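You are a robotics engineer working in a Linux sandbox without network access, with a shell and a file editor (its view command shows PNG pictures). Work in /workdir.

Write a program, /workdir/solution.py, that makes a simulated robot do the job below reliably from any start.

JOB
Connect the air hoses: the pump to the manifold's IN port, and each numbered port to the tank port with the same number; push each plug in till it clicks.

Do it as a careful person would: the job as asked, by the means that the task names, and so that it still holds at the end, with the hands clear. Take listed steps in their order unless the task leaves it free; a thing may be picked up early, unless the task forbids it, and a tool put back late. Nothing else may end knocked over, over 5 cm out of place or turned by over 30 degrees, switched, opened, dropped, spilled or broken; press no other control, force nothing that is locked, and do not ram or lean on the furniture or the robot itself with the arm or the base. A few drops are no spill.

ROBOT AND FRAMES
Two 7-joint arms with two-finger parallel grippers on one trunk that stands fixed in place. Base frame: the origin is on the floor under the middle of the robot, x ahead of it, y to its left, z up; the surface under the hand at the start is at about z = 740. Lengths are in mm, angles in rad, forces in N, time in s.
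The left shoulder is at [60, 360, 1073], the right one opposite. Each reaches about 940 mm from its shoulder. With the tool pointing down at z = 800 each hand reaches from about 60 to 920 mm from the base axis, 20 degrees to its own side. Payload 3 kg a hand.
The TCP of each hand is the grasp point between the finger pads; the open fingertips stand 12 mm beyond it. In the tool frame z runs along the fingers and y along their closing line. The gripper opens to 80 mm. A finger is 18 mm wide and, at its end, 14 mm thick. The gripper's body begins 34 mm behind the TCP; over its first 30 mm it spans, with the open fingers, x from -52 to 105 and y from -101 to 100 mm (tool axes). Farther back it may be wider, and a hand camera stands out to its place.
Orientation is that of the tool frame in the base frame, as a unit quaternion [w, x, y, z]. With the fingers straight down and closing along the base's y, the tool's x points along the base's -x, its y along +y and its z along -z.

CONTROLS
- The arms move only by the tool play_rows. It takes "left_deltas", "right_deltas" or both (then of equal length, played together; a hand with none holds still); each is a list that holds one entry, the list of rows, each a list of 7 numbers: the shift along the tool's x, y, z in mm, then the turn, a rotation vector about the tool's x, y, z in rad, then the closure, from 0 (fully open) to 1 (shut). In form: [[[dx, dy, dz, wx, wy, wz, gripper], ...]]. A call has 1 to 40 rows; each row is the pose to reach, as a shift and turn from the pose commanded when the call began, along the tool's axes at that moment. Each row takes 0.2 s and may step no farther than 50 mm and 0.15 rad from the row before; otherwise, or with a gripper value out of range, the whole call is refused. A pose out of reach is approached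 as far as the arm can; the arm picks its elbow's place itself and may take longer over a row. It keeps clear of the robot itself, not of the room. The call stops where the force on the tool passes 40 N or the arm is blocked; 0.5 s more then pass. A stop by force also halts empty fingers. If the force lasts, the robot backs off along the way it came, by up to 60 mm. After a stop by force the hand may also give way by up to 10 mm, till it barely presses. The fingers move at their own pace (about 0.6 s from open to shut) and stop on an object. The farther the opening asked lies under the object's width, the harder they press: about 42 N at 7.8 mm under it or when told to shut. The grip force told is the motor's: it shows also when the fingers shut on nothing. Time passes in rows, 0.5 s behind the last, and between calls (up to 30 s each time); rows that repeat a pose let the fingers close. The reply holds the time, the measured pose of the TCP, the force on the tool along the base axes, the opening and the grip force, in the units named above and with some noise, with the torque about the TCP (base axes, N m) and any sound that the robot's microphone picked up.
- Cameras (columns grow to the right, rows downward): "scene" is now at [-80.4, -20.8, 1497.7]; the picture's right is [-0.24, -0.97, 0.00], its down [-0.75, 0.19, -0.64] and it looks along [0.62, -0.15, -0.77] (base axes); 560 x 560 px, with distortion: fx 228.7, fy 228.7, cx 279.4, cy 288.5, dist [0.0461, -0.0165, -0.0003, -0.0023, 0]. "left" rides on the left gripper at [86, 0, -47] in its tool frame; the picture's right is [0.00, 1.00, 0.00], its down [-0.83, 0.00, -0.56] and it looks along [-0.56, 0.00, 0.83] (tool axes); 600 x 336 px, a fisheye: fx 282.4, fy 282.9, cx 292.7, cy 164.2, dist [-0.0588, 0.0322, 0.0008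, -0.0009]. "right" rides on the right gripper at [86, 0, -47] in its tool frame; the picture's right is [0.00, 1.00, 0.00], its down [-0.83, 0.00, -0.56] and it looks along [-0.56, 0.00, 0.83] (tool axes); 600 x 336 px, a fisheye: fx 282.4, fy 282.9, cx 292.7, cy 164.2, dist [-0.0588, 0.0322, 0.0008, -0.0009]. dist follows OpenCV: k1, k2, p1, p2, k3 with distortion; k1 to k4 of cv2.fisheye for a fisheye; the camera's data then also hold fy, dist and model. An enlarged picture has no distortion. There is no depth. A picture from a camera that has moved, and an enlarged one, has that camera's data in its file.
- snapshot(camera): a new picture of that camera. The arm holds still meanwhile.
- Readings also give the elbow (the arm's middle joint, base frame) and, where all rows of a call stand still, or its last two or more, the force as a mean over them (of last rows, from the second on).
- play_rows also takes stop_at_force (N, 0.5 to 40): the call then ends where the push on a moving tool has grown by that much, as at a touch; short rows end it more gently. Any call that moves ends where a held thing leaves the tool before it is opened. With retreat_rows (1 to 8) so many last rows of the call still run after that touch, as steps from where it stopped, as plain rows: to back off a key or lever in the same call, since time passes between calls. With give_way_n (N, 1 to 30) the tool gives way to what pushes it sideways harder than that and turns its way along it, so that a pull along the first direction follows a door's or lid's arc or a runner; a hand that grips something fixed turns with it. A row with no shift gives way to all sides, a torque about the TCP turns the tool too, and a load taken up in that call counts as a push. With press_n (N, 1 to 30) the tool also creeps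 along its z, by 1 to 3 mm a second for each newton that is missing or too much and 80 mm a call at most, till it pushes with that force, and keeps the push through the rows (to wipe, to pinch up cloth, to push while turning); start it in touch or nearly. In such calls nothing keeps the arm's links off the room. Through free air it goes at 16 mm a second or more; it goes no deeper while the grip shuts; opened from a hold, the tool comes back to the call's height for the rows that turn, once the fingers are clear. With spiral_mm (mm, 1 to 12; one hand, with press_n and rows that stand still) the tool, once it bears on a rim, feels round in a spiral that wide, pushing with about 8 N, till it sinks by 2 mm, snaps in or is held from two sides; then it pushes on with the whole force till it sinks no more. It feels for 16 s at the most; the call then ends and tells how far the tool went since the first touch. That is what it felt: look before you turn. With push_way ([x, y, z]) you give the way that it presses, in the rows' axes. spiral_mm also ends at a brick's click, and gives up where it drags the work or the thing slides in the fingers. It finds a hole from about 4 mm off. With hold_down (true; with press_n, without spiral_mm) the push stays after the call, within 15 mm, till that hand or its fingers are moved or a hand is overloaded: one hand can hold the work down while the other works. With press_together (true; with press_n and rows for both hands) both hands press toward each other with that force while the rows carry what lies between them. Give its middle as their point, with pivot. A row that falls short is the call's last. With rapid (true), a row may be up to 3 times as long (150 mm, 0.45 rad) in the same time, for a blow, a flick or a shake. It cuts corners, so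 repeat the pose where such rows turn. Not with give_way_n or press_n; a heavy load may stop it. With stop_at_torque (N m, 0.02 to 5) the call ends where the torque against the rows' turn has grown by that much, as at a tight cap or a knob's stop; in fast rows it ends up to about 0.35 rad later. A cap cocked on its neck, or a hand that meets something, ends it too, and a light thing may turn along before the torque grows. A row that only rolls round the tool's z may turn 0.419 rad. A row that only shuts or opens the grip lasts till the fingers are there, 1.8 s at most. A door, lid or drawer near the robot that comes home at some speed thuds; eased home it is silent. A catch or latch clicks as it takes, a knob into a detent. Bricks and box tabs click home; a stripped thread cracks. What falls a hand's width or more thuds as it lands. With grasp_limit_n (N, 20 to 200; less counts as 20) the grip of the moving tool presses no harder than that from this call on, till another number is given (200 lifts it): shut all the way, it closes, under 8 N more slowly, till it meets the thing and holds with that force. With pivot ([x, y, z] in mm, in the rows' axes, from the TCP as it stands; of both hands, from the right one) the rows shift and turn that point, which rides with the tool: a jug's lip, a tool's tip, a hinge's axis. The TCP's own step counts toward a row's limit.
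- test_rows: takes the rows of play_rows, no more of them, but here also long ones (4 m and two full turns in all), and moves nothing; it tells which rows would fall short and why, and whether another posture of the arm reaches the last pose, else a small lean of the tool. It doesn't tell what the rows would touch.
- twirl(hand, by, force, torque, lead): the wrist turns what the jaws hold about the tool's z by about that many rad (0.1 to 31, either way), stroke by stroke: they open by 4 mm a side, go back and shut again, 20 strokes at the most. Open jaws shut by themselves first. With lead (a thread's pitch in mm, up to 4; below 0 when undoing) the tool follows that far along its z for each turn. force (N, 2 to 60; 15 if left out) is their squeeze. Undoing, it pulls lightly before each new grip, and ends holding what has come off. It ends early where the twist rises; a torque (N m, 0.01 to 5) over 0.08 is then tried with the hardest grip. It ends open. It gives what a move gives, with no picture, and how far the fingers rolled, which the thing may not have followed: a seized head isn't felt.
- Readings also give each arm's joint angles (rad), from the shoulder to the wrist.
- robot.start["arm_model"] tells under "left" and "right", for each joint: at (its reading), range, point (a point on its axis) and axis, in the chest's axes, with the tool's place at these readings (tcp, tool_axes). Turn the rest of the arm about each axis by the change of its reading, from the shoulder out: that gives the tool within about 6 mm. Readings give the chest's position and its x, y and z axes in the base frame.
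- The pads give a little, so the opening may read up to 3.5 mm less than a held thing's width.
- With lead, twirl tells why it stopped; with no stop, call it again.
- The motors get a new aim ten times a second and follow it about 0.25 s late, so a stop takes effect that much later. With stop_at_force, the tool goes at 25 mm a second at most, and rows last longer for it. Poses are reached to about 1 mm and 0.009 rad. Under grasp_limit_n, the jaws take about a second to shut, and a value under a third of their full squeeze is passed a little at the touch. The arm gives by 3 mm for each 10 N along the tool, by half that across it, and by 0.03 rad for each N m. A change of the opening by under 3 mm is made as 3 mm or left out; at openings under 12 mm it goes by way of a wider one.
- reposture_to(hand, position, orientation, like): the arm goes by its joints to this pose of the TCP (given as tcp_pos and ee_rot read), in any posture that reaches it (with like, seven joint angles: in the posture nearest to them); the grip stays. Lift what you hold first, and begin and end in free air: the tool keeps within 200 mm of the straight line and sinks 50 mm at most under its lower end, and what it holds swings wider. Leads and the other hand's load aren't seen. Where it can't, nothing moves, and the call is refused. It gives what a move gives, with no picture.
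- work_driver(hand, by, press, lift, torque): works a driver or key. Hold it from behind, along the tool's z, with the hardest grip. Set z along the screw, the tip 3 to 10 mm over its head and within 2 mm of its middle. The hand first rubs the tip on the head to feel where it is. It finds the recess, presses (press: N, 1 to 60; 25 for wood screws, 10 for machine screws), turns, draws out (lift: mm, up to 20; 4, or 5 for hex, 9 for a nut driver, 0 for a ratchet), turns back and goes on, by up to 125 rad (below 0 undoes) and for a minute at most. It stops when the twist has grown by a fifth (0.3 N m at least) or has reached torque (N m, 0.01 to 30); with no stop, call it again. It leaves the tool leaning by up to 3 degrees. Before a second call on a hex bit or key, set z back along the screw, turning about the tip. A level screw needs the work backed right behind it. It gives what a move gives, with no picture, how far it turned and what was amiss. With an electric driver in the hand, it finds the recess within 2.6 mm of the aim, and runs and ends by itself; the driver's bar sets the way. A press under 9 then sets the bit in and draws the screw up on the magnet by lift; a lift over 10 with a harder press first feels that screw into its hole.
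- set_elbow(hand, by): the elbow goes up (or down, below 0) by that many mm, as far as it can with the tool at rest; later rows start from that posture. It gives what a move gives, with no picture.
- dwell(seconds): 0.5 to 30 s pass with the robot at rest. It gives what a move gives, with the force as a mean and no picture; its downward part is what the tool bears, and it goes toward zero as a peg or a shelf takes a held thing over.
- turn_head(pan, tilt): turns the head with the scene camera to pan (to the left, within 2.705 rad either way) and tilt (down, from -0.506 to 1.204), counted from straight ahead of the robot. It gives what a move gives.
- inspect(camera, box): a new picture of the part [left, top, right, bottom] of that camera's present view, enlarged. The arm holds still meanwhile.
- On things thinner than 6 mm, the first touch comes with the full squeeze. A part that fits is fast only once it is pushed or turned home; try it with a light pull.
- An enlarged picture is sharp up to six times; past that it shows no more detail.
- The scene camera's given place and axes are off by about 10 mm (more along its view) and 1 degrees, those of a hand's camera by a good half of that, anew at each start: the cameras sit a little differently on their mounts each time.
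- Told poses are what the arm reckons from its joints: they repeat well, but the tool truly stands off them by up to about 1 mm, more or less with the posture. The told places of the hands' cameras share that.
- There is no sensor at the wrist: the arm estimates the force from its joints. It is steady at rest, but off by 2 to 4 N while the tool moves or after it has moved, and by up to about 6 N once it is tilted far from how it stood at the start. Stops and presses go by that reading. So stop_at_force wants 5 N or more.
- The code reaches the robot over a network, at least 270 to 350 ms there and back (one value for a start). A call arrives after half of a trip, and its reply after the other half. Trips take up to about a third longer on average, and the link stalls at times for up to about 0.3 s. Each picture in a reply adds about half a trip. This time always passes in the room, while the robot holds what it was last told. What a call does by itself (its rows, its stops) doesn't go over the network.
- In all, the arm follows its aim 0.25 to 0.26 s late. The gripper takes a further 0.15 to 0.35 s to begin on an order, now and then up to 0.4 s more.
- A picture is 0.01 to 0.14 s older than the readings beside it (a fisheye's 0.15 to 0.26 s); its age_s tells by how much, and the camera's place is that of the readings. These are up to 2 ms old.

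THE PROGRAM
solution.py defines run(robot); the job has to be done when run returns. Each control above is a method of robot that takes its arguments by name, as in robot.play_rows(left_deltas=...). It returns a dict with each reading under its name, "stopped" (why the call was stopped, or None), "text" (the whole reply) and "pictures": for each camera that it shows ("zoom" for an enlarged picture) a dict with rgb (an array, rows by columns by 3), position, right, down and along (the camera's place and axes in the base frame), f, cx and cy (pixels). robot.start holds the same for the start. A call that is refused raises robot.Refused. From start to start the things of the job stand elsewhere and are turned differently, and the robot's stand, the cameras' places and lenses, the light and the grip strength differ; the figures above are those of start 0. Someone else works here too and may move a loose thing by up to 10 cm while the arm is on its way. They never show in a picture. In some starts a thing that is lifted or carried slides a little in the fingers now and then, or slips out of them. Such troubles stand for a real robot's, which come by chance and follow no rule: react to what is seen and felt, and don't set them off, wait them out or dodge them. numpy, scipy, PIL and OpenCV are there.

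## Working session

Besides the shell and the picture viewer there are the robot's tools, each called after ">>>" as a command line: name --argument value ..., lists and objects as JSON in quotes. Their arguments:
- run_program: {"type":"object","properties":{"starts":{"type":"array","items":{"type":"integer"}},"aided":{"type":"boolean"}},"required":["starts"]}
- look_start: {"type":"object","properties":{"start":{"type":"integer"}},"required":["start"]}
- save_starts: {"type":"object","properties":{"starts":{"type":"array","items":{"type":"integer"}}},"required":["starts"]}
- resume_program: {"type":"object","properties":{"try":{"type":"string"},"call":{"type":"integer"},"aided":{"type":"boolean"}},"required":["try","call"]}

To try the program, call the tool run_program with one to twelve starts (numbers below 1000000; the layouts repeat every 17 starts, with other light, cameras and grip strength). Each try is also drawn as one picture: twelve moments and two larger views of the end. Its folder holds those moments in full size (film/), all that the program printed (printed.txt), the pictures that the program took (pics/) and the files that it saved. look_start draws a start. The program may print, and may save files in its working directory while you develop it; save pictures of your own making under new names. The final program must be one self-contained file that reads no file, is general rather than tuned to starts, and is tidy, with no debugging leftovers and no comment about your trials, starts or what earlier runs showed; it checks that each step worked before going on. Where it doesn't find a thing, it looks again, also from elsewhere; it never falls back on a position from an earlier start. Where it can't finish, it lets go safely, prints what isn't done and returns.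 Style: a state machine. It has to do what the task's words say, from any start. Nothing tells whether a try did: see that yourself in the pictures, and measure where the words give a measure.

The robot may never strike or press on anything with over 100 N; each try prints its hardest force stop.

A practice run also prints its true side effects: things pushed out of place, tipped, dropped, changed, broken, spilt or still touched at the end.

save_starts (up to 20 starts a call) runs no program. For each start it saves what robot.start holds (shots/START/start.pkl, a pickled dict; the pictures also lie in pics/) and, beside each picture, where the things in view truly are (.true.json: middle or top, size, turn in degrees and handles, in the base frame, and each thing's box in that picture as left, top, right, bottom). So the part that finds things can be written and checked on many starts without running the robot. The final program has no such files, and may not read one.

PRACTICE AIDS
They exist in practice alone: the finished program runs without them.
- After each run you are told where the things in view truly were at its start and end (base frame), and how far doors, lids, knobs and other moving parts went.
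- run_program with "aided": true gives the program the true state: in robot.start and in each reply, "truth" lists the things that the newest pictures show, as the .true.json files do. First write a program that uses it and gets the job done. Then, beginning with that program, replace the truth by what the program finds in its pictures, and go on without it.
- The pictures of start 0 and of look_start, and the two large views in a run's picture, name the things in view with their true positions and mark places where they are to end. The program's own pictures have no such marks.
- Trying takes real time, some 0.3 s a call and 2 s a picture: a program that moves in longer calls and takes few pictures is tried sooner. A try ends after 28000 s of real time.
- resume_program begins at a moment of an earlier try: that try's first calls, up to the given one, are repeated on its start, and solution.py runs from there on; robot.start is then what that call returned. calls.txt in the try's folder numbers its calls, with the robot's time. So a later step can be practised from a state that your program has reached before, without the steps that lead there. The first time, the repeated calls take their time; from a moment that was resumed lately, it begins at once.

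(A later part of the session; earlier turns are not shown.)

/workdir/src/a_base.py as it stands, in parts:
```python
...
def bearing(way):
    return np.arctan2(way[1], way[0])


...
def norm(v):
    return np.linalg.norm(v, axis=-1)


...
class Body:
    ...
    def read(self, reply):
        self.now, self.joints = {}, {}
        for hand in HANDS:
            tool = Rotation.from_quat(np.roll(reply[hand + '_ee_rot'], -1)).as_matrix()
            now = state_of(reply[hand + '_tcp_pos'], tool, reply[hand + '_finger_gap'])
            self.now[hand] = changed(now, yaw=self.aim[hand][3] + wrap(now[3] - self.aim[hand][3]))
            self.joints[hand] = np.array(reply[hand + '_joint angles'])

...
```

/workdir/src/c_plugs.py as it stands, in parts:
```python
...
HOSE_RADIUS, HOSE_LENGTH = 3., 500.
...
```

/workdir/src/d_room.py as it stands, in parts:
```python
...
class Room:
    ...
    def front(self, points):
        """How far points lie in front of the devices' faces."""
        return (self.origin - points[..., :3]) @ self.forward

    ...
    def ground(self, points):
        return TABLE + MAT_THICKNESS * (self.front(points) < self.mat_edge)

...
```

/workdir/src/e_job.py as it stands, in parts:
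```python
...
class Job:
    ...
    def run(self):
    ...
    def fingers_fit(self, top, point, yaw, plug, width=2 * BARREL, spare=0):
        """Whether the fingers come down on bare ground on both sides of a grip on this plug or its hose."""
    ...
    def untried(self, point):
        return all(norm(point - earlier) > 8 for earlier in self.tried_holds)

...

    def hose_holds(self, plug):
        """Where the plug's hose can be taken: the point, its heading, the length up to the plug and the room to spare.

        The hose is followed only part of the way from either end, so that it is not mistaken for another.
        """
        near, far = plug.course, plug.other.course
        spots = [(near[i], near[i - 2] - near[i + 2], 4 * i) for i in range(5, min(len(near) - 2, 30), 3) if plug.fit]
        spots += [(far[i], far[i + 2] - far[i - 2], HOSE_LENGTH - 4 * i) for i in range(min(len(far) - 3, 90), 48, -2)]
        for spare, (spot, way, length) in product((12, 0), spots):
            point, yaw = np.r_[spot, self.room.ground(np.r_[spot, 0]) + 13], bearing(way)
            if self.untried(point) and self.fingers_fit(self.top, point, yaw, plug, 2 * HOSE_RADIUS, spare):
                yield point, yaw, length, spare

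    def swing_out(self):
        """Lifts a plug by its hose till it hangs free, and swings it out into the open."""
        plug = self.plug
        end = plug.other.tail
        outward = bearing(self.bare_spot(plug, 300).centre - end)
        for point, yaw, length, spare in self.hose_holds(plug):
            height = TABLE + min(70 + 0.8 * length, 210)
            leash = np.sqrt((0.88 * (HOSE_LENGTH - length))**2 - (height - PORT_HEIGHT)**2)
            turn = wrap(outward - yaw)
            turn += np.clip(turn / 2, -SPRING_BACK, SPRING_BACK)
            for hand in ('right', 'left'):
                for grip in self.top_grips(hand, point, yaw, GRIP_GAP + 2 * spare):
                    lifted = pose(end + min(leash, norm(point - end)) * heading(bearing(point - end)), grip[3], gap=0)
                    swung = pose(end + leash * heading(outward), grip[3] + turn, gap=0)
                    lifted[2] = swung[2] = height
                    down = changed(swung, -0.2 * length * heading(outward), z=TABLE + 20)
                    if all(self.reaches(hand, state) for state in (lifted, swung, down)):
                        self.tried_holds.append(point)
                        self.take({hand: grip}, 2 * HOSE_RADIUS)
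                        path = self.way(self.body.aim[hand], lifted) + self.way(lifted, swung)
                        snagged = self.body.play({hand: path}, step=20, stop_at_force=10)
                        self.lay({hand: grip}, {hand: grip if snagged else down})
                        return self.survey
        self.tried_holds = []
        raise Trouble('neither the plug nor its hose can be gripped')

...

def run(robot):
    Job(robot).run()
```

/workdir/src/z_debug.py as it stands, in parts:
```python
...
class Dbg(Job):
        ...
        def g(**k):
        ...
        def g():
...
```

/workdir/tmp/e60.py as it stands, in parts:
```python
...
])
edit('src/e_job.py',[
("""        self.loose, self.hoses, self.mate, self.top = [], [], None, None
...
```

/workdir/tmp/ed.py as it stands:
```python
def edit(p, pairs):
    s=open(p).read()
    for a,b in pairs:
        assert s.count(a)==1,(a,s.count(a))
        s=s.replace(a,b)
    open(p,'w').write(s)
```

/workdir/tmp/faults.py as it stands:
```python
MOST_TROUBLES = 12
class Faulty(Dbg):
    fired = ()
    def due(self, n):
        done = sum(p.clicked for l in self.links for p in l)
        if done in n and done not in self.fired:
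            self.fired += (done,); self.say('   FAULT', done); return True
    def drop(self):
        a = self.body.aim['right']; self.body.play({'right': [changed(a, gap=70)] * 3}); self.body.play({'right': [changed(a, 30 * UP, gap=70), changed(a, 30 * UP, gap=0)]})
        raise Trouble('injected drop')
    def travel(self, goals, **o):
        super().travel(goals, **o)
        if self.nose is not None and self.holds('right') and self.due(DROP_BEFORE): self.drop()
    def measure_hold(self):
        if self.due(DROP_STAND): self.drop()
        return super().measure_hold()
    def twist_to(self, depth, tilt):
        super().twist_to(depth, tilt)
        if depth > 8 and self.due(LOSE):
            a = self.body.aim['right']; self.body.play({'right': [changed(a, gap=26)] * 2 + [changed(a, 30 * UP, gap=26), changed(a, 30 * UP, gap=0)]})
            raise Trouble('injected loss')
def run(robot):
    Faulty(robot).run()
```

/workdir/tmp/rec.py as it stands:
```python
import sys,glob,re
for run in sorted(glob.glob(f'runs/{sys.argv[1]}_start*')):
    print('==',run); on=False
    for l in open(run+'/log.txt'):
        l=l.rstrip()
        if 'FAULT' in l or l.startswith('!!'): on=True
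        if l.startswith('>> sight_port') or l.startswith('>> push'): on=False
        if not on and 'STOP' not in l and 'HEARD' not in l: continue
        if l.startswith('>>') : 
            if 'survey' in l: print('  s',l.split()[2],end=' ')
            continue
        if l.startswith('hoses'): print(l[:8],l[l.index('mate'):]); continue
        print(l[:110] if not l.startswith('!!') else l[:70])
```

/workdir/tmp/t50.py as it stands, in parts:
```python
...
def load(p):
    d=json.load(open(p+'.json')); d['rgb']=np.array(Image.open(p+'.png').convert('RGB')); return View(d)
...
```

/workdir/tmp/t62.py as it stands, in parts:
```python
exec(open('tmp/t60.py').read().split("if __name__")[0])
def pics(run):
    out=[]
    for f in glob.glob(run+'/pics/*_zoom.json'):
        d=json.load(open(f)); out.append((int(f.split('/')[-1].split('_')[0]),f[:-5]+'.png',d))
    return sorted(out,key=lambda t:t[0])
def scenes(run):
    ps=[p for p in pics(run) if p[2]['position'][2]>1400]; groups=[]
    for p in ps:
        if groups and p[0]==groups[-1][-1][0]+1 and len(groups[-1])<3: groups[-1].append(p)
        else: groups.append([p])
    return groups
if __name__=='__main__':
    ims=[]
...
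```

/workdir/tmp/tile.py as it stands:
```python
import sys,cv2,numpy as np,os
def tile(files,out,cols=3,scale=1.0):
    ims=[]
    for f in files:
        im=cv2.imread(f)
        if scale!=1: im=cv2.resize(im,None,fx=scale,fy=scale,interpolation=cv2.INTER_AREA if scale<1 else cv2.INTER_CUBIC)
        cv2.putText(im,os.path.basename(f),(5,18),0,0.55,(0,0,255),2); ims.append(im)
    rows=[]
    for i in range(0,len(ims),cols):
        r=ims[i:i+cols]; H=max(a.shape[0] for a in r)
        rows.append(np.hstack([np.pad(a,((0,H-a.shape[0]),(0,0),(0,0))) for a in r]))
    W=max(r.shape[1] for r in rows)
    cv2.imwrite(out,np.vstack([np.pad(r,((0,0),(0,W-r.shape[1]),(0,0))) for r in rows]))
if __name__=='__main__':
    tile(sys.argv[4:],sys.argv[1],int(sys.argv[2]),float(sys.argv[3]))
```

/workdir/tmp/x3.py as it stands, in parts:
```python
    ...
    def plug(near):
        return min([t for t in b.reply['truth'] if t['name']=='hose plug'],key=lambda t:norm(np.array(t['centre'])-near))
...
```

View /workdir/tmp/m.png

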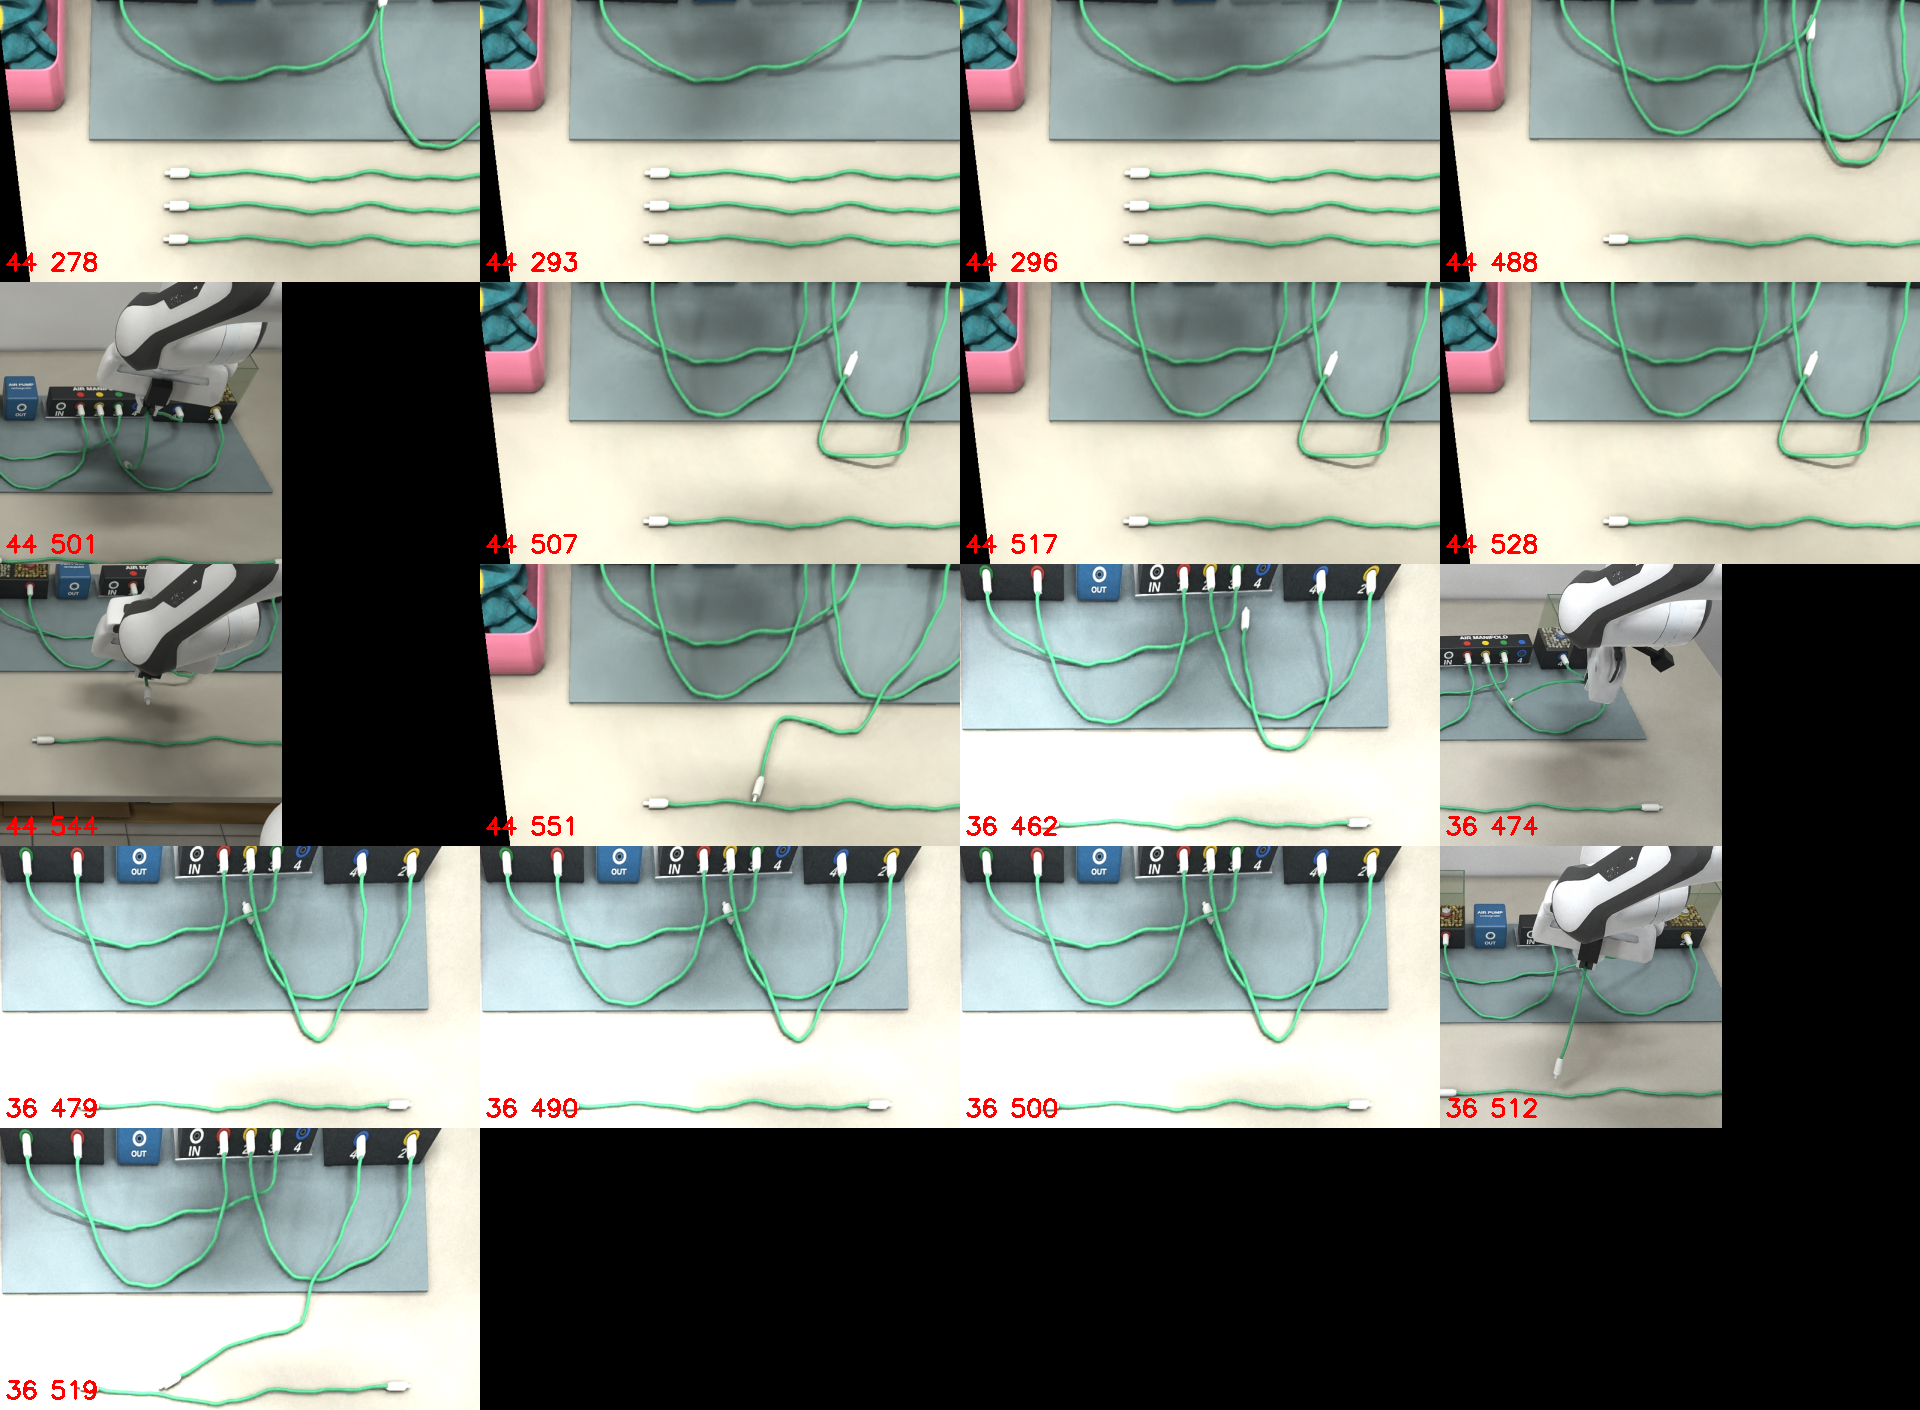

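```bash
cd /workdir && cat > tmp/e61.py <<'E'
import sys; sys.path.insert(0,'tmp')
from ed import edit
s=open('src/e_job.py').read()
a=s.index("    def hose_holds(self"); b=s.index("    def swing_out(self")
s=s[:a]+'''    def hose_holds(self, plug):
        """Where the plug's hose can be taken: the point, its heading, the length up to the plug and the room to spare.

        The hose is followed only part of the way from either end, so that it is not mistaken for another.
        Spots close to the devices come last, as the hose may be off the ground there.
        """
        room, near, far = self.room, plug.course, plug.other.course
        whole = HOSE_LENGTH + norm(far[0] - plug.other.tail[:2])
        spots = [(near[i], near[i - 2] - near[i + 2], 4 * i) for i in range(5, min(len(near) - 2, 30), 3) if plug.fit]
        spots += [(far[i], far[i + 2] - far[i - 2], whole - 4 * i)
                  for i in range(len(far) - 3, 0, -2) if 130 < whole - 4 * i < 290]
        for least_front, spare, (spot, way, length) in product((120, 0), (12, 0), spots):
            point, yaw = np.r_[spot, room.ground(np.r_[spot, 0]) + 13], bearing(way)
            if room.front(point) > least_front and self.untried(point):
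                if self.fingers_fit(self.top, point, yaw, plug, 2 * HOSE_RADIUS, spare):
                    yield point, yaw, length, spare

'''+s[b:]
open('src/e_job.py','w').write(s)
edit('tmp/faults.py',[("MOST_TROUBLES = 12","MOST_TROUBLES = 18"),("def run(robot):\n","def run(robot):\n    global DROP_STAND\n    if isinstance(DROP_STAND, list): DROP_STAND = DROP_STAND[int(abs(robot.start['pictures']['scene']['position'][0]) * 10 + 0.5) % len(DROP_STAND)]\n")])
E
python3 tmp/e61.py && bash tmp/mkx.sh faults "DROP_BEFORE=(); DROP_STAND=[(0,2,5,7,9),(1,3,4,6,8)]; LOSE=()"; awk 'length>120' src/[a-y]*.py; python3 - <<'E'
import json
for s in (36,39,40,43,44,46):
    p=json.load(open(f'/workdir/runs/053_start{s}/pics/000_scene.json'))['position']; print(s,p,int(abs(p[0])*10+.5)%2)
E
```

```text
36 [-68.0, -4.0, 1513.8] 0
39 [-77.7, -15.4, 1499.8] 1
40 [-67.4, -17.0, 1517.9] 0
43 [-67.1, -7.2, 1515.8] 1
44 [-68.0, -24.4, 1519.9] 0
46 [-71.2, -16.6, 1510.2] 0
```

>>> run_program --starts '[39,40,43,44]' --aided true

```text
start 39: the program ran to its end; ended at 1661 s after 808 calls; force stops 0; side effects: none; picture: runs/056_start39/film.png
truly, at the start (base frame, mm): green air hose middle [678.0, -127.0, 748.0]; hose plug middle [682.0, 142.0, 751.0], turned -165.0 degrees; hose plug middle [674.0, -396.0, 752.0], turned -33.0 degrees; green air hose middle [638.0, -226.0, 748.0]; hose plug middle [642.0, 43.0, 751.0], turned -165.0 degrees; hose plug middle [634.0, -496.0, 752.0], turned -33.0 degrees; green air hose middle [602.0, -126.0, 748.0]; hose plug middle [606.0, 143.0, 751.0], turned -165.0 degrees; hose plug middle [598.0, -395.0, 751.0], turned -10.0 degrees; green air hose middle [562.0, -225.0, 748.0]; hose plug middle [566.0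, 44.0, 751.0], turned -157.0 degrees; hose plug middle [559.0, -495.0, 751.0], turned -10.0 degrees; green air hose middle [526.0, -125.0, 748.0]; hose plug middle [530.0, 144.0, 751.0], turned -156.0 degrees; hose plug middle [522.0, -394.0, 751.0], turned -10.0 degrees; green and red twin tank middle [776.0, 97.0, 822.0], turned -91.0 degrees
truly, at the end (base frame, mm): green air hose middle [638.0, -63.0, 764.0]; hose plug middle [727.0, 139.0, 787.0], turned -81.0 degrees; hose plug middle [734.0, -265.0, 786.0], turned 95.0 degrees; green air hose middle [629.0, -358.0, 769.0]; hose plug middle [738.0, -222.0, 788.0], turned -97.0 degrees; hose plug middle [718.0, -495.0, 786.0], turned 138.0 degrees; green air hose middle [604.0, -62.0, 763.0]; hose plug middle [726.0, 55.0, 786.0], turned 76.0 degrees; hose plug middle [742.0, -179.0, 786.0], turned 95.0 degrees; green air hose middle [589.0, -365.0, 764.0]; hose plug middle [731.0, -310.0, 786.0], turned 72.0 degrees; hose plug middle [719.0, -412.0, 787.0], turned 100.0 degrees; green air hose middle [602.0, -109.0, 767.0]; hose plug middle [731.0, -51.0, 788.0], turned 110.0 degrees; hose plug middle [746.0, -135.0, 787.0], turned 92.0 degrees; air manifold middle [785.0, -226.0, 776.0], turned -95.0 degrees
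find_devices: 9 ports are in sight, not ten
sight_port: injected drop
sight_port: injected drop
sight_port: injected drop
push: the plug did not click
sight_port: injected drop
sight_port: injected drop
survey: the next plug is not in sight
survey: the next plug is not in sight
all five hoses are connected, and each plug has clicked

start 40: the program ran to its end; ended at 1454 s after 743 calls; force stops 0; side effects: none; picture: runs/056_start40/film.png
truly, at the start (base frame, mm): green air hose middle [736.0, -136.0, 748.0]; hose plug middle [737.0, 133.0, 751.0], turned -164.0 degrees; hose plug middle [736.0, -406.0, 752.0], turned -33.0 degrees; green air hose middle [698.0, -236.0, 748.0]; hose plug middle [699.0, 33.0, 751.0], turned -164.0 degrees; hose plug middle [697.0, -505.0, 752.0], turned -33.0 degrees; green air hose middle [660.0, -136.0, 748.0]; hose plug middle [661.0, 133.0, 751.0], turned -164.0 degrees; hose plug middle [660.0, -405.0, 751.0], turned -9.0 degrees; green air hose middle [622.0, -236.0, 748.0]; hose plug middle [623.0, 33.0, 751.0], turned -157.0 degrees; hose plug middle [621.0, -505.0, 751.0], turned -10.0 degrees; green air hose middle [584.0, -136.0, 748.0]; hose plug middle [585.0, 133.0, 751.0], turned -155.0 degrees; hose plug middle [584.0, -405.0, 751.0], turned -10.0 degrees; green and red twin tank middle [832.0, 89.0, 822.0], turned -90.0 degrees
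truly, at the end (base frame, mm): green air hose middle [696.0, -73.0, 763.0]; hose plug middle [785.0, 132.0, 787.0], turned -83.0 degrees; hose plug middle [784.0, -276.0, 787.0], turned -102.0 degrees; green air hose middle [657.0, -363.0, 763.0]; hose plug middle [784.0, -233.0, 786.0], turned -57.0 degrees; hose plug middle [780.0, -503.0, 786.0], turned 138.0 degrees; green air hose middle [654.0, -71.0, 763.0]; hose plug middle [782.0, 49.0, 786.0], turned 83.0 degrees; hose plug middle [785.0, -189.0, 786.0], turned 131.0 degrees; green air hose middle [646.0, -368.0, 764.0]; hose plug middle [784.0, -320.0, 786.0], turned 68.0 degrees; hose plug middle [780.0, -420.0, 786.0], turned 129.0 degrees; green air hose middle [646.0, -114.0, 765.0]; hose plug middle [780.0, -54.0, 787.0], turned 89.0 degrees; hose plug middle [784.0, -146.0, 787.0], turned 100.0 degrees; grey rubber mat middle [729.0, -186.0, 742.0], turned -90.0 degrees
sight_port: injected drop
sight_port: injected drop
sight_port: injected drop
sight_port: injected drop
sight_port: injected drop
all five hoses are connected, and each plug has clicked

start 43: the program ran to its end; ended at 950 s after 540 calls; force stops 0; side effects: none; picture: runs/056_start43/film.png
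truly, at the start (base frame, mm): green air hose middle [733.0, -138.0, 748.0]; hose plug middle [730.0, 131.0, 751.0], turned -164.0 degrees; hose plug middle [736.0, -407.0, 752.0], turned -32.0 degrees; green air hose middle [696.0, -238.0, 748.0]; hose plug middle [694.0, 31.0, 751.0], turned -163.0 degrees; hose plug middle [699.0, -508.0, 752.0], turned -32.0 degrees; green air hose middle [657.0, -139.0, 748.0]; hose plug middle [654.0, 130.0, 751.0], turned -163.0 degrees; hose plug middle [660.0, -408.0, 751.0], turned -8.0 degrees; green air hose middle [620.0, -239.0, 748.0]; hose plug middle [618.0, 30.0, 751.0], turned -156.0 degrees; hose plug middle [623.0, -508.0, 751.0], turned -9.0 degrees; green air hose middle [581.0, -140.0, 748.0]; hose plug middle [578.0, 130.0, 751.0], turned -154.0 degrees; hose plug middle [584.0, -409.0, 751.0], turned -9.0 degrees; green and red twin tank middle [826.0, 88.0, 822.0], turned -89.0 degrees
truly, at the end (base frame, mm): green air hose middle [686.0, -76.0, 763.0]; hose plug middle [772.0, 130.0, 787.0], turned -83.0 degrees; hose plug middle [775.0, -279.0, 786.0], turned 99.0 degrees; green air hose middle [667.0, -345.0, 769.0]; hose plug middle [597.0, -145.0, 760.0], turned -19.0 degrees; hose plug middle [778.0, -506.0, 786.0], turned 99.0 degrees; green air hose middle [506.0, -239.0, 743.0]; hose plug middle [504.0, 30.0, 746.0], turned -179.0 degrees; hose plug middle [510.0, -509.0, 747.0], turned -5.0 degrees; green air hose middle [451.0, -240.0, 743.0]; hose plug middle [449.0, 30.0, 746.0], turned -179.0 degrees; hose plug middle [454.0, -509.0, 747.0], turned -3.0 degrees; green air hose middle [396.0, -241.0, 743.0]; hose plug middle [394.0, 29.0, 747.0], turned -179.0 degrees; hose plug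 middle [399.0, -510.0, 747.0], turned -3.0 degrees; grey rubber mat middle [723.0, -188.0, 742.0], turned -89.0 degrees
sight_port: injected drop
sight_port: injected drop
line_up: the plug has tipped in the fingers
survey: the next plug is not in sight
pick: the plug is not where it was
survey: the next plug is not in sight
swing_out: neither the plug nor its hose can be gripped
survey: the next plug is not in sight
pick: the plug is not where it was
survey: the next plug is not in sight
pick: the plug is not where it was
survey: the next plug is not in sight
swing_out: neither the plug nor its hose can be gripped
survey: the next plug is not in sight
pick: the plug is not where it was
survey: the next plug is not in sight
pick: the plug is not where it was
survey: the next plug is not in sight
swing_out: neither the plug nor its hose can be gripped
not done: the hose between the right tank and the manifold
not done: the hose between the manifold and the left tank
not done: the hose between the right tank and the manifold
not done: the hose between the manifold and the pump

start 44: the program ran to its end; ended at 1704 s after 874 calls; force stops 0; side effects: none; picture: runs/056_start44/film.png
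truly, at the start (base frame, mm): green air hose middle [735.0, -242.0, 748.0]; hose plug middle [736.0, 28.0, 751.0], turned -164.0 degrees; hose plug middle [734.0, -511.0, 752.0], turned -33.0 degrees; green air hose middle [696.0, -341.0, 748.0]; hose plug middle [697.0, -72.0, 751.0], turned -164.0 degrees; hose plug middle [695.0, -611.0, 752.0], turned -33.0 degrees; green air hose middle [659.0, -241.0, 748.0]; hose plug middle [660.0, 28.0, 751.0], turned -164.0 degrees; hose plug middle [658.0, -511.0, 751.0], turned -9.0 degrees; green air hose middle [620.0, -341.0, 748.0]; hose plug middle [621.0, -72.0, 751.0], turned -157.0 degrees; hose plug middle [619.0, -610.0, 751.0], turned -10.0 degrees; green air hose middle [583.0, -241.0, 748.0]; hose plug middle [584.0, 28.0, 751.0], turned -155.0 degrees; hose plug middle [582.0, -510.0, 751.0], turned -10.0 degrees; green and red twin tank middle [831.0, -17.0, 822.0], turned -90.0 degrees
truly, at the end (base frame, mm): green air hose middle [694.0, -179.0, 763.0]; hose plug middle [783.0, 24.0, 787.0], turned 85.0 degrees; hose plug middle [783.0, -382.0, 787.0], turned 94.0 degrees; green air hose middle [654.0, -179.0, 763.0]; hose plug middle [782.0, -59.0, 786.0], turned 82.0 degrees; hose plug middle [784.0, -295.0, 786.0], turned 101.0 degrees; green air hose middle [655.0, -468.0, 764.0]; hose plug middle [783.0, -339.0, 786.0], turned -81.0 degrees; hose plug middle [778.0, -608.0, 786.0], turned 133.0 degrees; green air hose middle [696.0, -438.0, 768.0]; hose plug middle [782.0, -427.0, 788.0], turned 94.0 degrees; hose plug middle [779.0, -524.0, 787.0], turned 103.0 degrees; green air hose middle [645.0, -218.0, 766.0]; hose plug middle [779.0, -159.0, 787.0], turned 90.0 degrees; hose plug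 middle [784.0, -251.0, 787.0], turned 100.0 degrees; grey rubber mat middle [727.0, -291.0, 742.0], turned -90.0 degrees
sight_port: injected drop
line_up: the plug has tipped in the fingers
sight_port: injected drop
sight_port: injected drop
sight_port: injected drop
sight_port: injected drop
all five hoses are connected, and each plug has clicked
```

```bash
cd /workdir && python3 tmp/rec.py 056 | grep -v "hoses 10 mate None" | awk '/start39/,/start40/' | cut -c1-120 | head -70; python3 tmp/rec.py 056 | awk '/start43/,/start44/' | cut -c1-120 | head -50; python3 - <<'E'
exec(open('/workdir/tmp/t62.py').read().split("if __name__ ")[0].replace("if __name__=='__main__':","if 0:"))
for s in (39,43): print([(g[0][0],len(g)) for g in scenes(f'/workdir/runs/056_start{s}')])
E
```

```text
== runs/056_start39
!! Trouble('9 ports are in sight, not ten') [ 649.7 -201.1 1051.1    0
cal [ 2.9 -0.6  4.2] [-0.1  0.1  0.4]
  s 32    repost 34 right
  s 45    repost 47 left
  s 70    repost 72 left
  s 85    repost 87 left
   FAULT 1
!! Trouble('injected drop') [686.2  89.5 847.6  -0.    0.6  -0.    0. 
  s 145    repost 147 right
hoses 9  mate (34, 346, 44)
   take 6.0 {'right': (123, 244, 758, 46, 50)}
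   lay {'right': (136, 255, 902, 137, 4)} {'right': (129, 233, 760, 137, 0)}
  s 164 hoses 9  mate (228, 327, 145)
   take 13.0 {'right': (226, 327, 755, 145, 26)}
   lay {'right': (225, 327, 756, 145, 11)} {'right': (170, 348, 760, 109, 26)}
  s 190 hoses 9  mate (173, 357, 128)
   FAULT 3
!! Trouble('injected drop') [ 681.8 -275.1  847.9   -0.     0.6   -0. 
  s 294 hoses 7  mate (-1, -53, 6)
   take 6.0 {'right': (120, -66, 758, 15, 50)}
   lay {'right': (178, 28, 893, 143, 4)} {'right': (168, 10, 760, 144, 0)}
  s 312 hoses 7  mate (255, 63, 154)
   take 13.0 {'right': (254, 62, 755, 154, 26)}
   lay {'right': (254, 63, 754, 154, 11)} {'right': (179, 78, 760, 109, 26)}
  s 337 hoses 7  mate (190, 104, 127)
   FAULT 4
!! Trouble('injected drop') [ 684.4 -131.3  847.5   -0.     0.6   -0. 
  s 394    repost 396 right
hoses 6  mate None
!! Trouble('the plug did not click') [ 720.7 -180.3  794.5   -0.     0
      20.19 0.22 -0.31 [20.4 -0.1  0.9] [ 2.1  0.8 -1.3] [[778.0, -226.0, -95.0]] [62] [0.1 0.4]
      17.19 0.22 -0.61 [17.8  0.   0.2] [-0.5 -1.2 -3.9] [[778.0, -226.0, -95.0]] [62] [0.1 0.4]
      14.19 0.22 -0.13 [14.   0.  -0.9] [ 0.4 -1.1 -2.3] [] [62] [0.1 0.4]
      11.19 0.22 -0.29 [11.3  0.2  0. ] [ 1.  -0.4  0. ] [] [62] [0.1 0.4]
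      8.19 0.22 -0.67 [7.8 0.6 0.3] [-0.3 -0.6 -0.3] [] [62] [0.1 0.4]
      5.19 0.22 -0.62 [ 5.3 -0.5 -0.3] [ 1.1 -2.7 -1.3] [] [62] [0.1 0.3]
      2.19 0.22 -0.71 [ 2.7  0.3 -0.1] [ 0.3 -0.5 -1.6] [] [62] [0.1 0.3]
      -0.81 0.22 -0.67 [-0.3  0.2 -0.3] [ 0.9 -1.2 -0.6] [] [62] [0.1 0.3]
      -3.81 0.22 -0.69 [-3.5 -0.1 -0.2] [ 0.4  0.1 -0.7] [] [62] [0.1 0.3]
  s 454 hoses 6  mate None
   FAULT 6
!! Trouble('injected drop') [ 681.1 -361.3  848.    -0.     0.6   -0. 
  s 545 hoses 4  mate None
   take 6.0 {'right': (160, -80, 758, 133, 50)}
   lay {'right': (307, -61, 918, 74, 4)} {'right': (310, -33, 760, 74, 0)}
  s 563 hoses 4  mate None
   FAULT 8
!! Trouble('injected drop') [711.3 -81.  847.7  -0.1   0.6  -0.    0. 
  s 666    repost 668 right
hoses 2  mate None
   take 6.0 {'right': (152, 163, 758, 157, 50)}
   lay {'right': (317, 106, 914, 88, 4)} {'right': (327, 129, 760, 88, 0)}
  s 695    repost 697 right
!! Trouble('the next plug is not in sight') [ 650.  -199.9 1050.1    0
  s 700 !! Trouble('the next plug is not in sight') [ 454.7   86.2 1068.9   -0
  s 712 hoses 1  mate None
   take 6.0 {'right': (391, 344, 753, 116, 50)}
   lay {'right': (388, 279, 918, 96, 4)} {'right': (382, 253, 760, 96, 0)}
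  s 729 hoses 2  mate None
== runs/056_start40
== runs/056_start43
   FAULT 1
!! Trouble('injected drop') [736.   78.2 847.9   0.    0.6  -0.    0. 
  s 142    repost 144 right
hoses 9  mate (34, 346, 46)
   take 6.0 {'right': (124, 244, 758, 47, 50)}
   lay {'right': (137, 255, 902, 138, 4)} {'right': (129, 233, 760, 138, 0)}
  s 161 hoses 9  mate (228, 326, 147)
   take 13.0 {'right': (226, 325, 760, 147, 26)}
   lay {'right': (226, 325, 759, 147, 11)} {'right': (180, 347, 760, 110, 26)}
  s 188 hoses 9  mate (182, 356, 131)
   FAULT 3
!! Trouble('injected drop') [ 742.7 -286.   847.4    0.     0.6    0. 
  s 294 hoses 7  mate (-4, -55, 0)
   take 6.0 {'right': (130, -64, 758, 14, 50)}
   lay {'right': (171, 15, 902, 145, 4)} {'right': (161, -5, 760, 145, 0)}
  s 312 hoses 7  mate (248, 53, 158)
   take 13.0 {'right': (246, 52, 755, 158, 26)}
   lay {'right': (246, 52, 754, 158, 11)} {'right': (180, 62, 760, 110, 26)}
  s 339 hoses 7  mate (189, 96, 129)
!! Trouble('the plug has tipped in the fingers') [ 741.8 -249.7  794.6
  s 366    repost 368 right
!! Trouble('the next plug is not in sight') [ 650.1 -199.9 1050.1    0
  s 371 hoses 7  mate (184, 93, 140)
!! Trouble('the plug is not where it was') [ 581.9 -129.4  822.8    2.
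  s 390 !! Trouble('the next plug is not in sight') [ 650.  -200.2 1049.9    0
  s 395 hoses 7  mate (184, 93, 142)
!! Trouble('neither the plug nor its hose can be gripped') [ 505.5   6
  s 408 !! Trouble('the next plug is not in sight') [ 649.9 -200.3 1049.7    0
  s 412 hoses 7  mate (183, 93, 141)
!! Trouble('the plug is not where it was') [ 581.4 -129.5  823.3    2.
  s 431 !! Trouble('the next plug is not in sight') [ 650.  -200.6 1050.1    0
  s 436 hoses 7  mate (183, 93, 141)
!! Trouble('the plug is not where it was') [ 582.4 -129.9  823.7    2.
  s 455    repost 458 right
!! Trouble('the next plug is not in sight') [ 649.9 -199.9 1050.1   -0
  s 461 hoses 7  mate (183, 92, 142)
!! Trouble('neither the plug nor its hose can be gripped') [ 505.5   6
  s 474 !! Trouble('the next plug is not in sight') [ 650.  -200.5 1050.2    0
  s 478 hoses 7  mate (183, 93, 140)
!! Trouble('the plug is not where it was') [ 581.8 -129.3  823.1    2.
  s 497 !! Trouble('the next plug is not in sight') [ 650.2 -199.7 1050.3    0
  s 502 hoses 7  mate (184, 93, 140)
!! Trouble('the plug is not where it was') [ 581.6 -129.9  822.9    2.
  s 521 !! Trouble('the next plug is not in sight') [ 650.2 -200.  1050.1   -0
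  s 526 hoses 7  mate (184, 93, 140)
!! Trouble('neither the plug nor its hose can be gripped') [ 505.7   6
== runs/056_start44
[(4, 3), (9, 3), (42, 3), (58, 3), (74, 3), (90, 3), (99, 3), (109, 3), (150, 3), (178, 3), (192, 1), (198, 3), (221, 1), (226, 3), (268, 3), (317, 3), (339, 3), (353, 1), (359, 3), (379, 1), (384, 3), (420, 3), (445, 3), (508, 3), (545, 3), (581, 3), (602, 3), (616, 1), (621, 3), (663, 3), (703, 3), (728, 3), (752, 1), (758, 3), (761, 3), (774, 3), (786, 1), (791, 3), (831, 3), (868, 3)]
[(4, 3), (37, 3), (53, 3), (69, 3), (86, 3), (95, 3), (105, 3), (147, 3), (175, 3), (190, 1), (196, 3), (219, 1), (225, 3), (268, 3), (315, 3), (339, 3), (353, 1), (360, 3), (381, 1), (387, 3), (416, 3), (419, 3), (441, 3), (444, 3), (459, 3), (462, 3), (484, 3), (487, 3), (510, 3), (513, 3), (527, 3), (530, 3), (552, 3), (555, 3), (577, 3), (580, 3)]
```

```bash
cd /workdir && python3 tmp/t62.py 056 43:335:417 39:420:510; awk '/FAULT 4/,/did not click/' runs/056_start39/log.txt | cut -c1-170 | head -30; grep -B8 "has tipped" runs/056_start4[34]/log.txt | cut -c1-200 | grep "hold\|pitch"
```

```text
   FAULT 4
!! Trouble('injected drop') [ 684.4 -131.3  847.5   -0.     0.6   -0.     0. ] [-0.8  0.   0. ] [ 0.8  0.7 -0.5  2.1 -0.  -0.1  0.5]
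>> recover 393 759.9
>> survey 394 762.9
   repost 396 right
hoses 6 [[(26, 74, -8), (253, 409, 62)], [(330, -269, -91), (331, 270, 87)], [(386, -269, -90), (386, 270, 89)]] mate None
>> pick 399 767.3
>> sight_port 409 786.1
   hold [ 1.5 -0.   0.8] nose [32.6 -0.5 -8. ] 11.5 true-model [-1.5 -0.2 -0.1] 85 [ 0.8  0.7 -0.5  2.1 -0.  -0.1  0.6]
>> line_up 414 792.5
   pitch 5.84 true -5 [-1.8 -0.3 -2.2]
>> regrip 421 802.5
>> push 421 802.5 manifold 44.0
      6.0 0.48 0.99 [ 2.8  1.3 -0.7] [-9.   0.5  0. ] [] [79] [-0.1 -0. ] 
      7.3 0.48 0.96 [ 4.3  1.2 -0.2] [-6.3 -1.2  0.7] [] [79] [-0.1 -0. ] 
      8.52 0.43 0.46 [ 5.9  0.8 -0. ] [-8.6 -0.4 -1. ] [] [76] [-0.   0.1] 
      9.66 0.36 0.16 [ 6.8  1.  -0.6] [-8.4  0.7 -2.1] [] [72] [-0.   0.2] 
      10.73 0.33 0.38 [ 8.   1.  -0.8] [-4.2 -1.3 -0.3] [] [70] [-0.   0.2] 
      11.74 0.32 0.69 [ 8.8  1.2 -0.7] [-7.8 -1.6 -1. ] [] [70] [-0.   0.2] 
      12.68 0.32 0.39 [10.2  0.7  0.1] [-4.3 -0.6 -2. ] [] [69] [0.  0.2] 
      13.56 0.31 0.39 [10.9  0.9 -0.3] [-3.2  0.2 -0.5] [] [68] [0.  0.2] 
      14.39 0.3 0.84 [11.5  1.1 -0.9] [-7.8  0.4 -0.7] [] [68] [0.  0.3] 
      15.19 0.29 0.73 [12.2  1.  -0.1] [-6.2  1.8  0.3] [] [67] [0.  0.3] 
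      15.99 0.28 0.43 [13.3  0.3  0.1] [-6.2 -1.  -3.5] [] [66] [0.  0.3] 
      16.79 0.28 0.56 [13.8  1.  -0.5] [-7.8 -0.1  0.4] [] [66] [0.  0.3] 
      17.59 0.27 0.13 [15.6  0.2  0.3] [-6.  -0.7 -0.4] [[775.0, -226.0, -94.0]] [66] [0.  0.3] 
      18.39 0.26 0.35 [16.3  0.4 -0.6] [-6.6 -0.1 -1.2] [[775.0, -226.0, -94.0]] [65] [0.  0.3] 
      19.19 0.26 0.43 [16.8  0.8 -0.4] [-5.   0.  -1.9] [[775.0, -226.0, -94.0]] [65] [0.  0.3] 
      19.99 0.25 0.18 [17.8  0.9  0.1] [-6.2  0.9 -0.5] [[776.0, -226.0, -94.0]] [64] [0.1 0.3] 
      20.79 0.24 -0.06 [19.   0.6  0.1] [-6.4 -0.5 -0.2] [[777.0, -226.0, -94.0]] [64] [0.1 0.4] 
runs/056_start43/log.txt-   hold [ 1.5  0.2 -0.7] nose [32.2  0.4 -8.7] 11.7 true-model [-0.  -0.4  0.2] 92 [ 0.2  0.7 -0.1  2.   0.  -0.2  0.1]
runs/056_start43/log.txt-   pitch 9.74 true 2 [ 1.3  0.4 -2.9]
runs/056_start44/log.txt-   hold [ 0.6  0.6 -1. ] nose [31.7  0.5 -9.2] 11.6 true-model [-1.2 -0.2  0.3] 90 [ 0.9  0.9 -0.4  1.7  0.   0.1  0.7]
runs/056_start44/log.txt-   pitch 1.72 true 0 [  0.6  -1.  -11.7]
```

View /workdir/tmp/m.png

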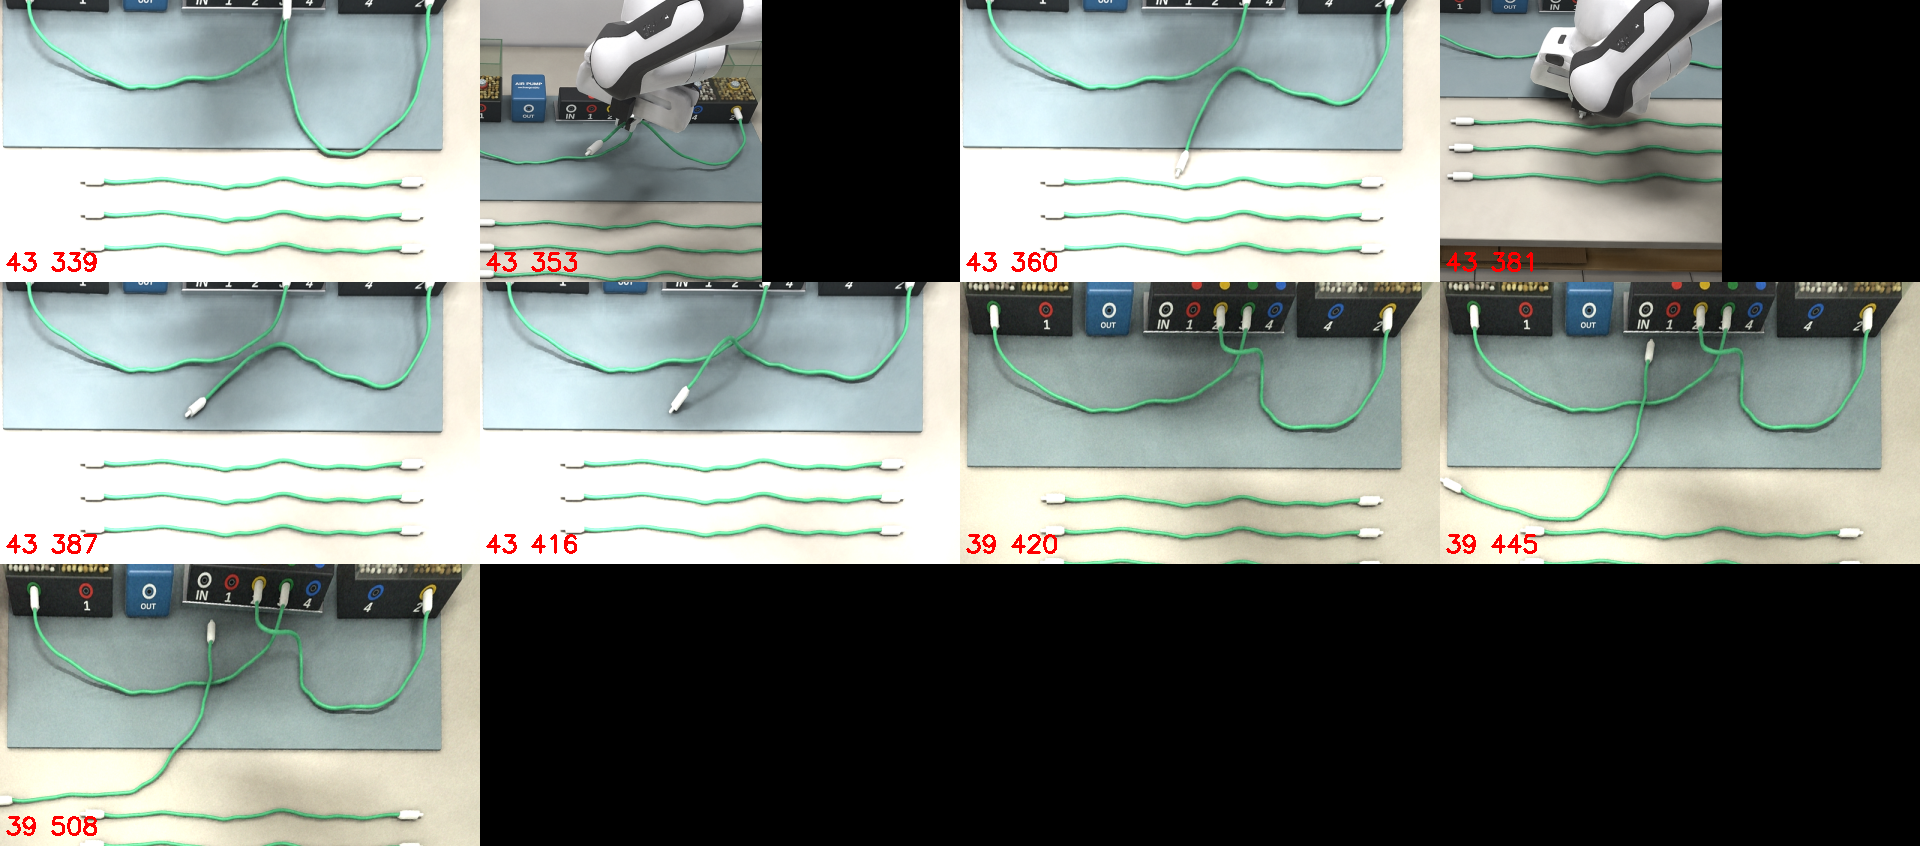

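```bash
cd /workdir && python3 - <<'E'
exec(open('/workdir/tmp/t62.py').read().split("if __name__ ")[0].replace("if __name__=='__main__':","if 0:"))
for run in ('056_start39','056_start43','056_start44','052_start55'):
    print(run,[(p[0],int(p[2]['position'][1])) for p in pics('runs/'+run) if 770<p[2]['position'][2]<800])
E
grep -n "pitch\|FAULT" runs/056_start44/log.txt | head -5
```

```text
056_start39 [(133, -255), (249, 127), (290, -480), (406, -237), (465, -167), (529, -155), (565, 44), (642, -398), (685, -312), (813, -111), (852, -70)]
056_start43 [(129, -268), (247, 114), (290, -493), (409, -250)]
056_start44 [(241, -369), (279, 13), (309, 12), (398, -595), (443, -352), (581, -282), (641, -65), (684, -511), (788, -439), (857, -237), (923, -171)]
052_start55 [(129, -271), (168, 111), (209, -496), (253, -254), (291, -183), (326, 28), (356, 27), (394, -411), (436, -341), (474, -139), (515, -73)]
31:   FAULT 0
63:   pitch 2.18 true 2 [-0.1 -0.3  0. ]
80:   pitch 1.72 true 0 [  0.6  -1.  -11.7]
90:   pitch 0.69 true 0 [-1.1 -1.1 -0.4]
112:   FAULT 2
```

```bash
cd /workdir && python3 tmp/tile.py tmp/v.png 4 0.6 runs/056_start39/pics/{465,529,406}_zoom.png runs/056_start43/pics/409_zoom.png runs/056_start44/pics/{279,309}_zoom.png runs/052_start55/pics/{326,356}_zoom.png
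```

```text
(no output)
```

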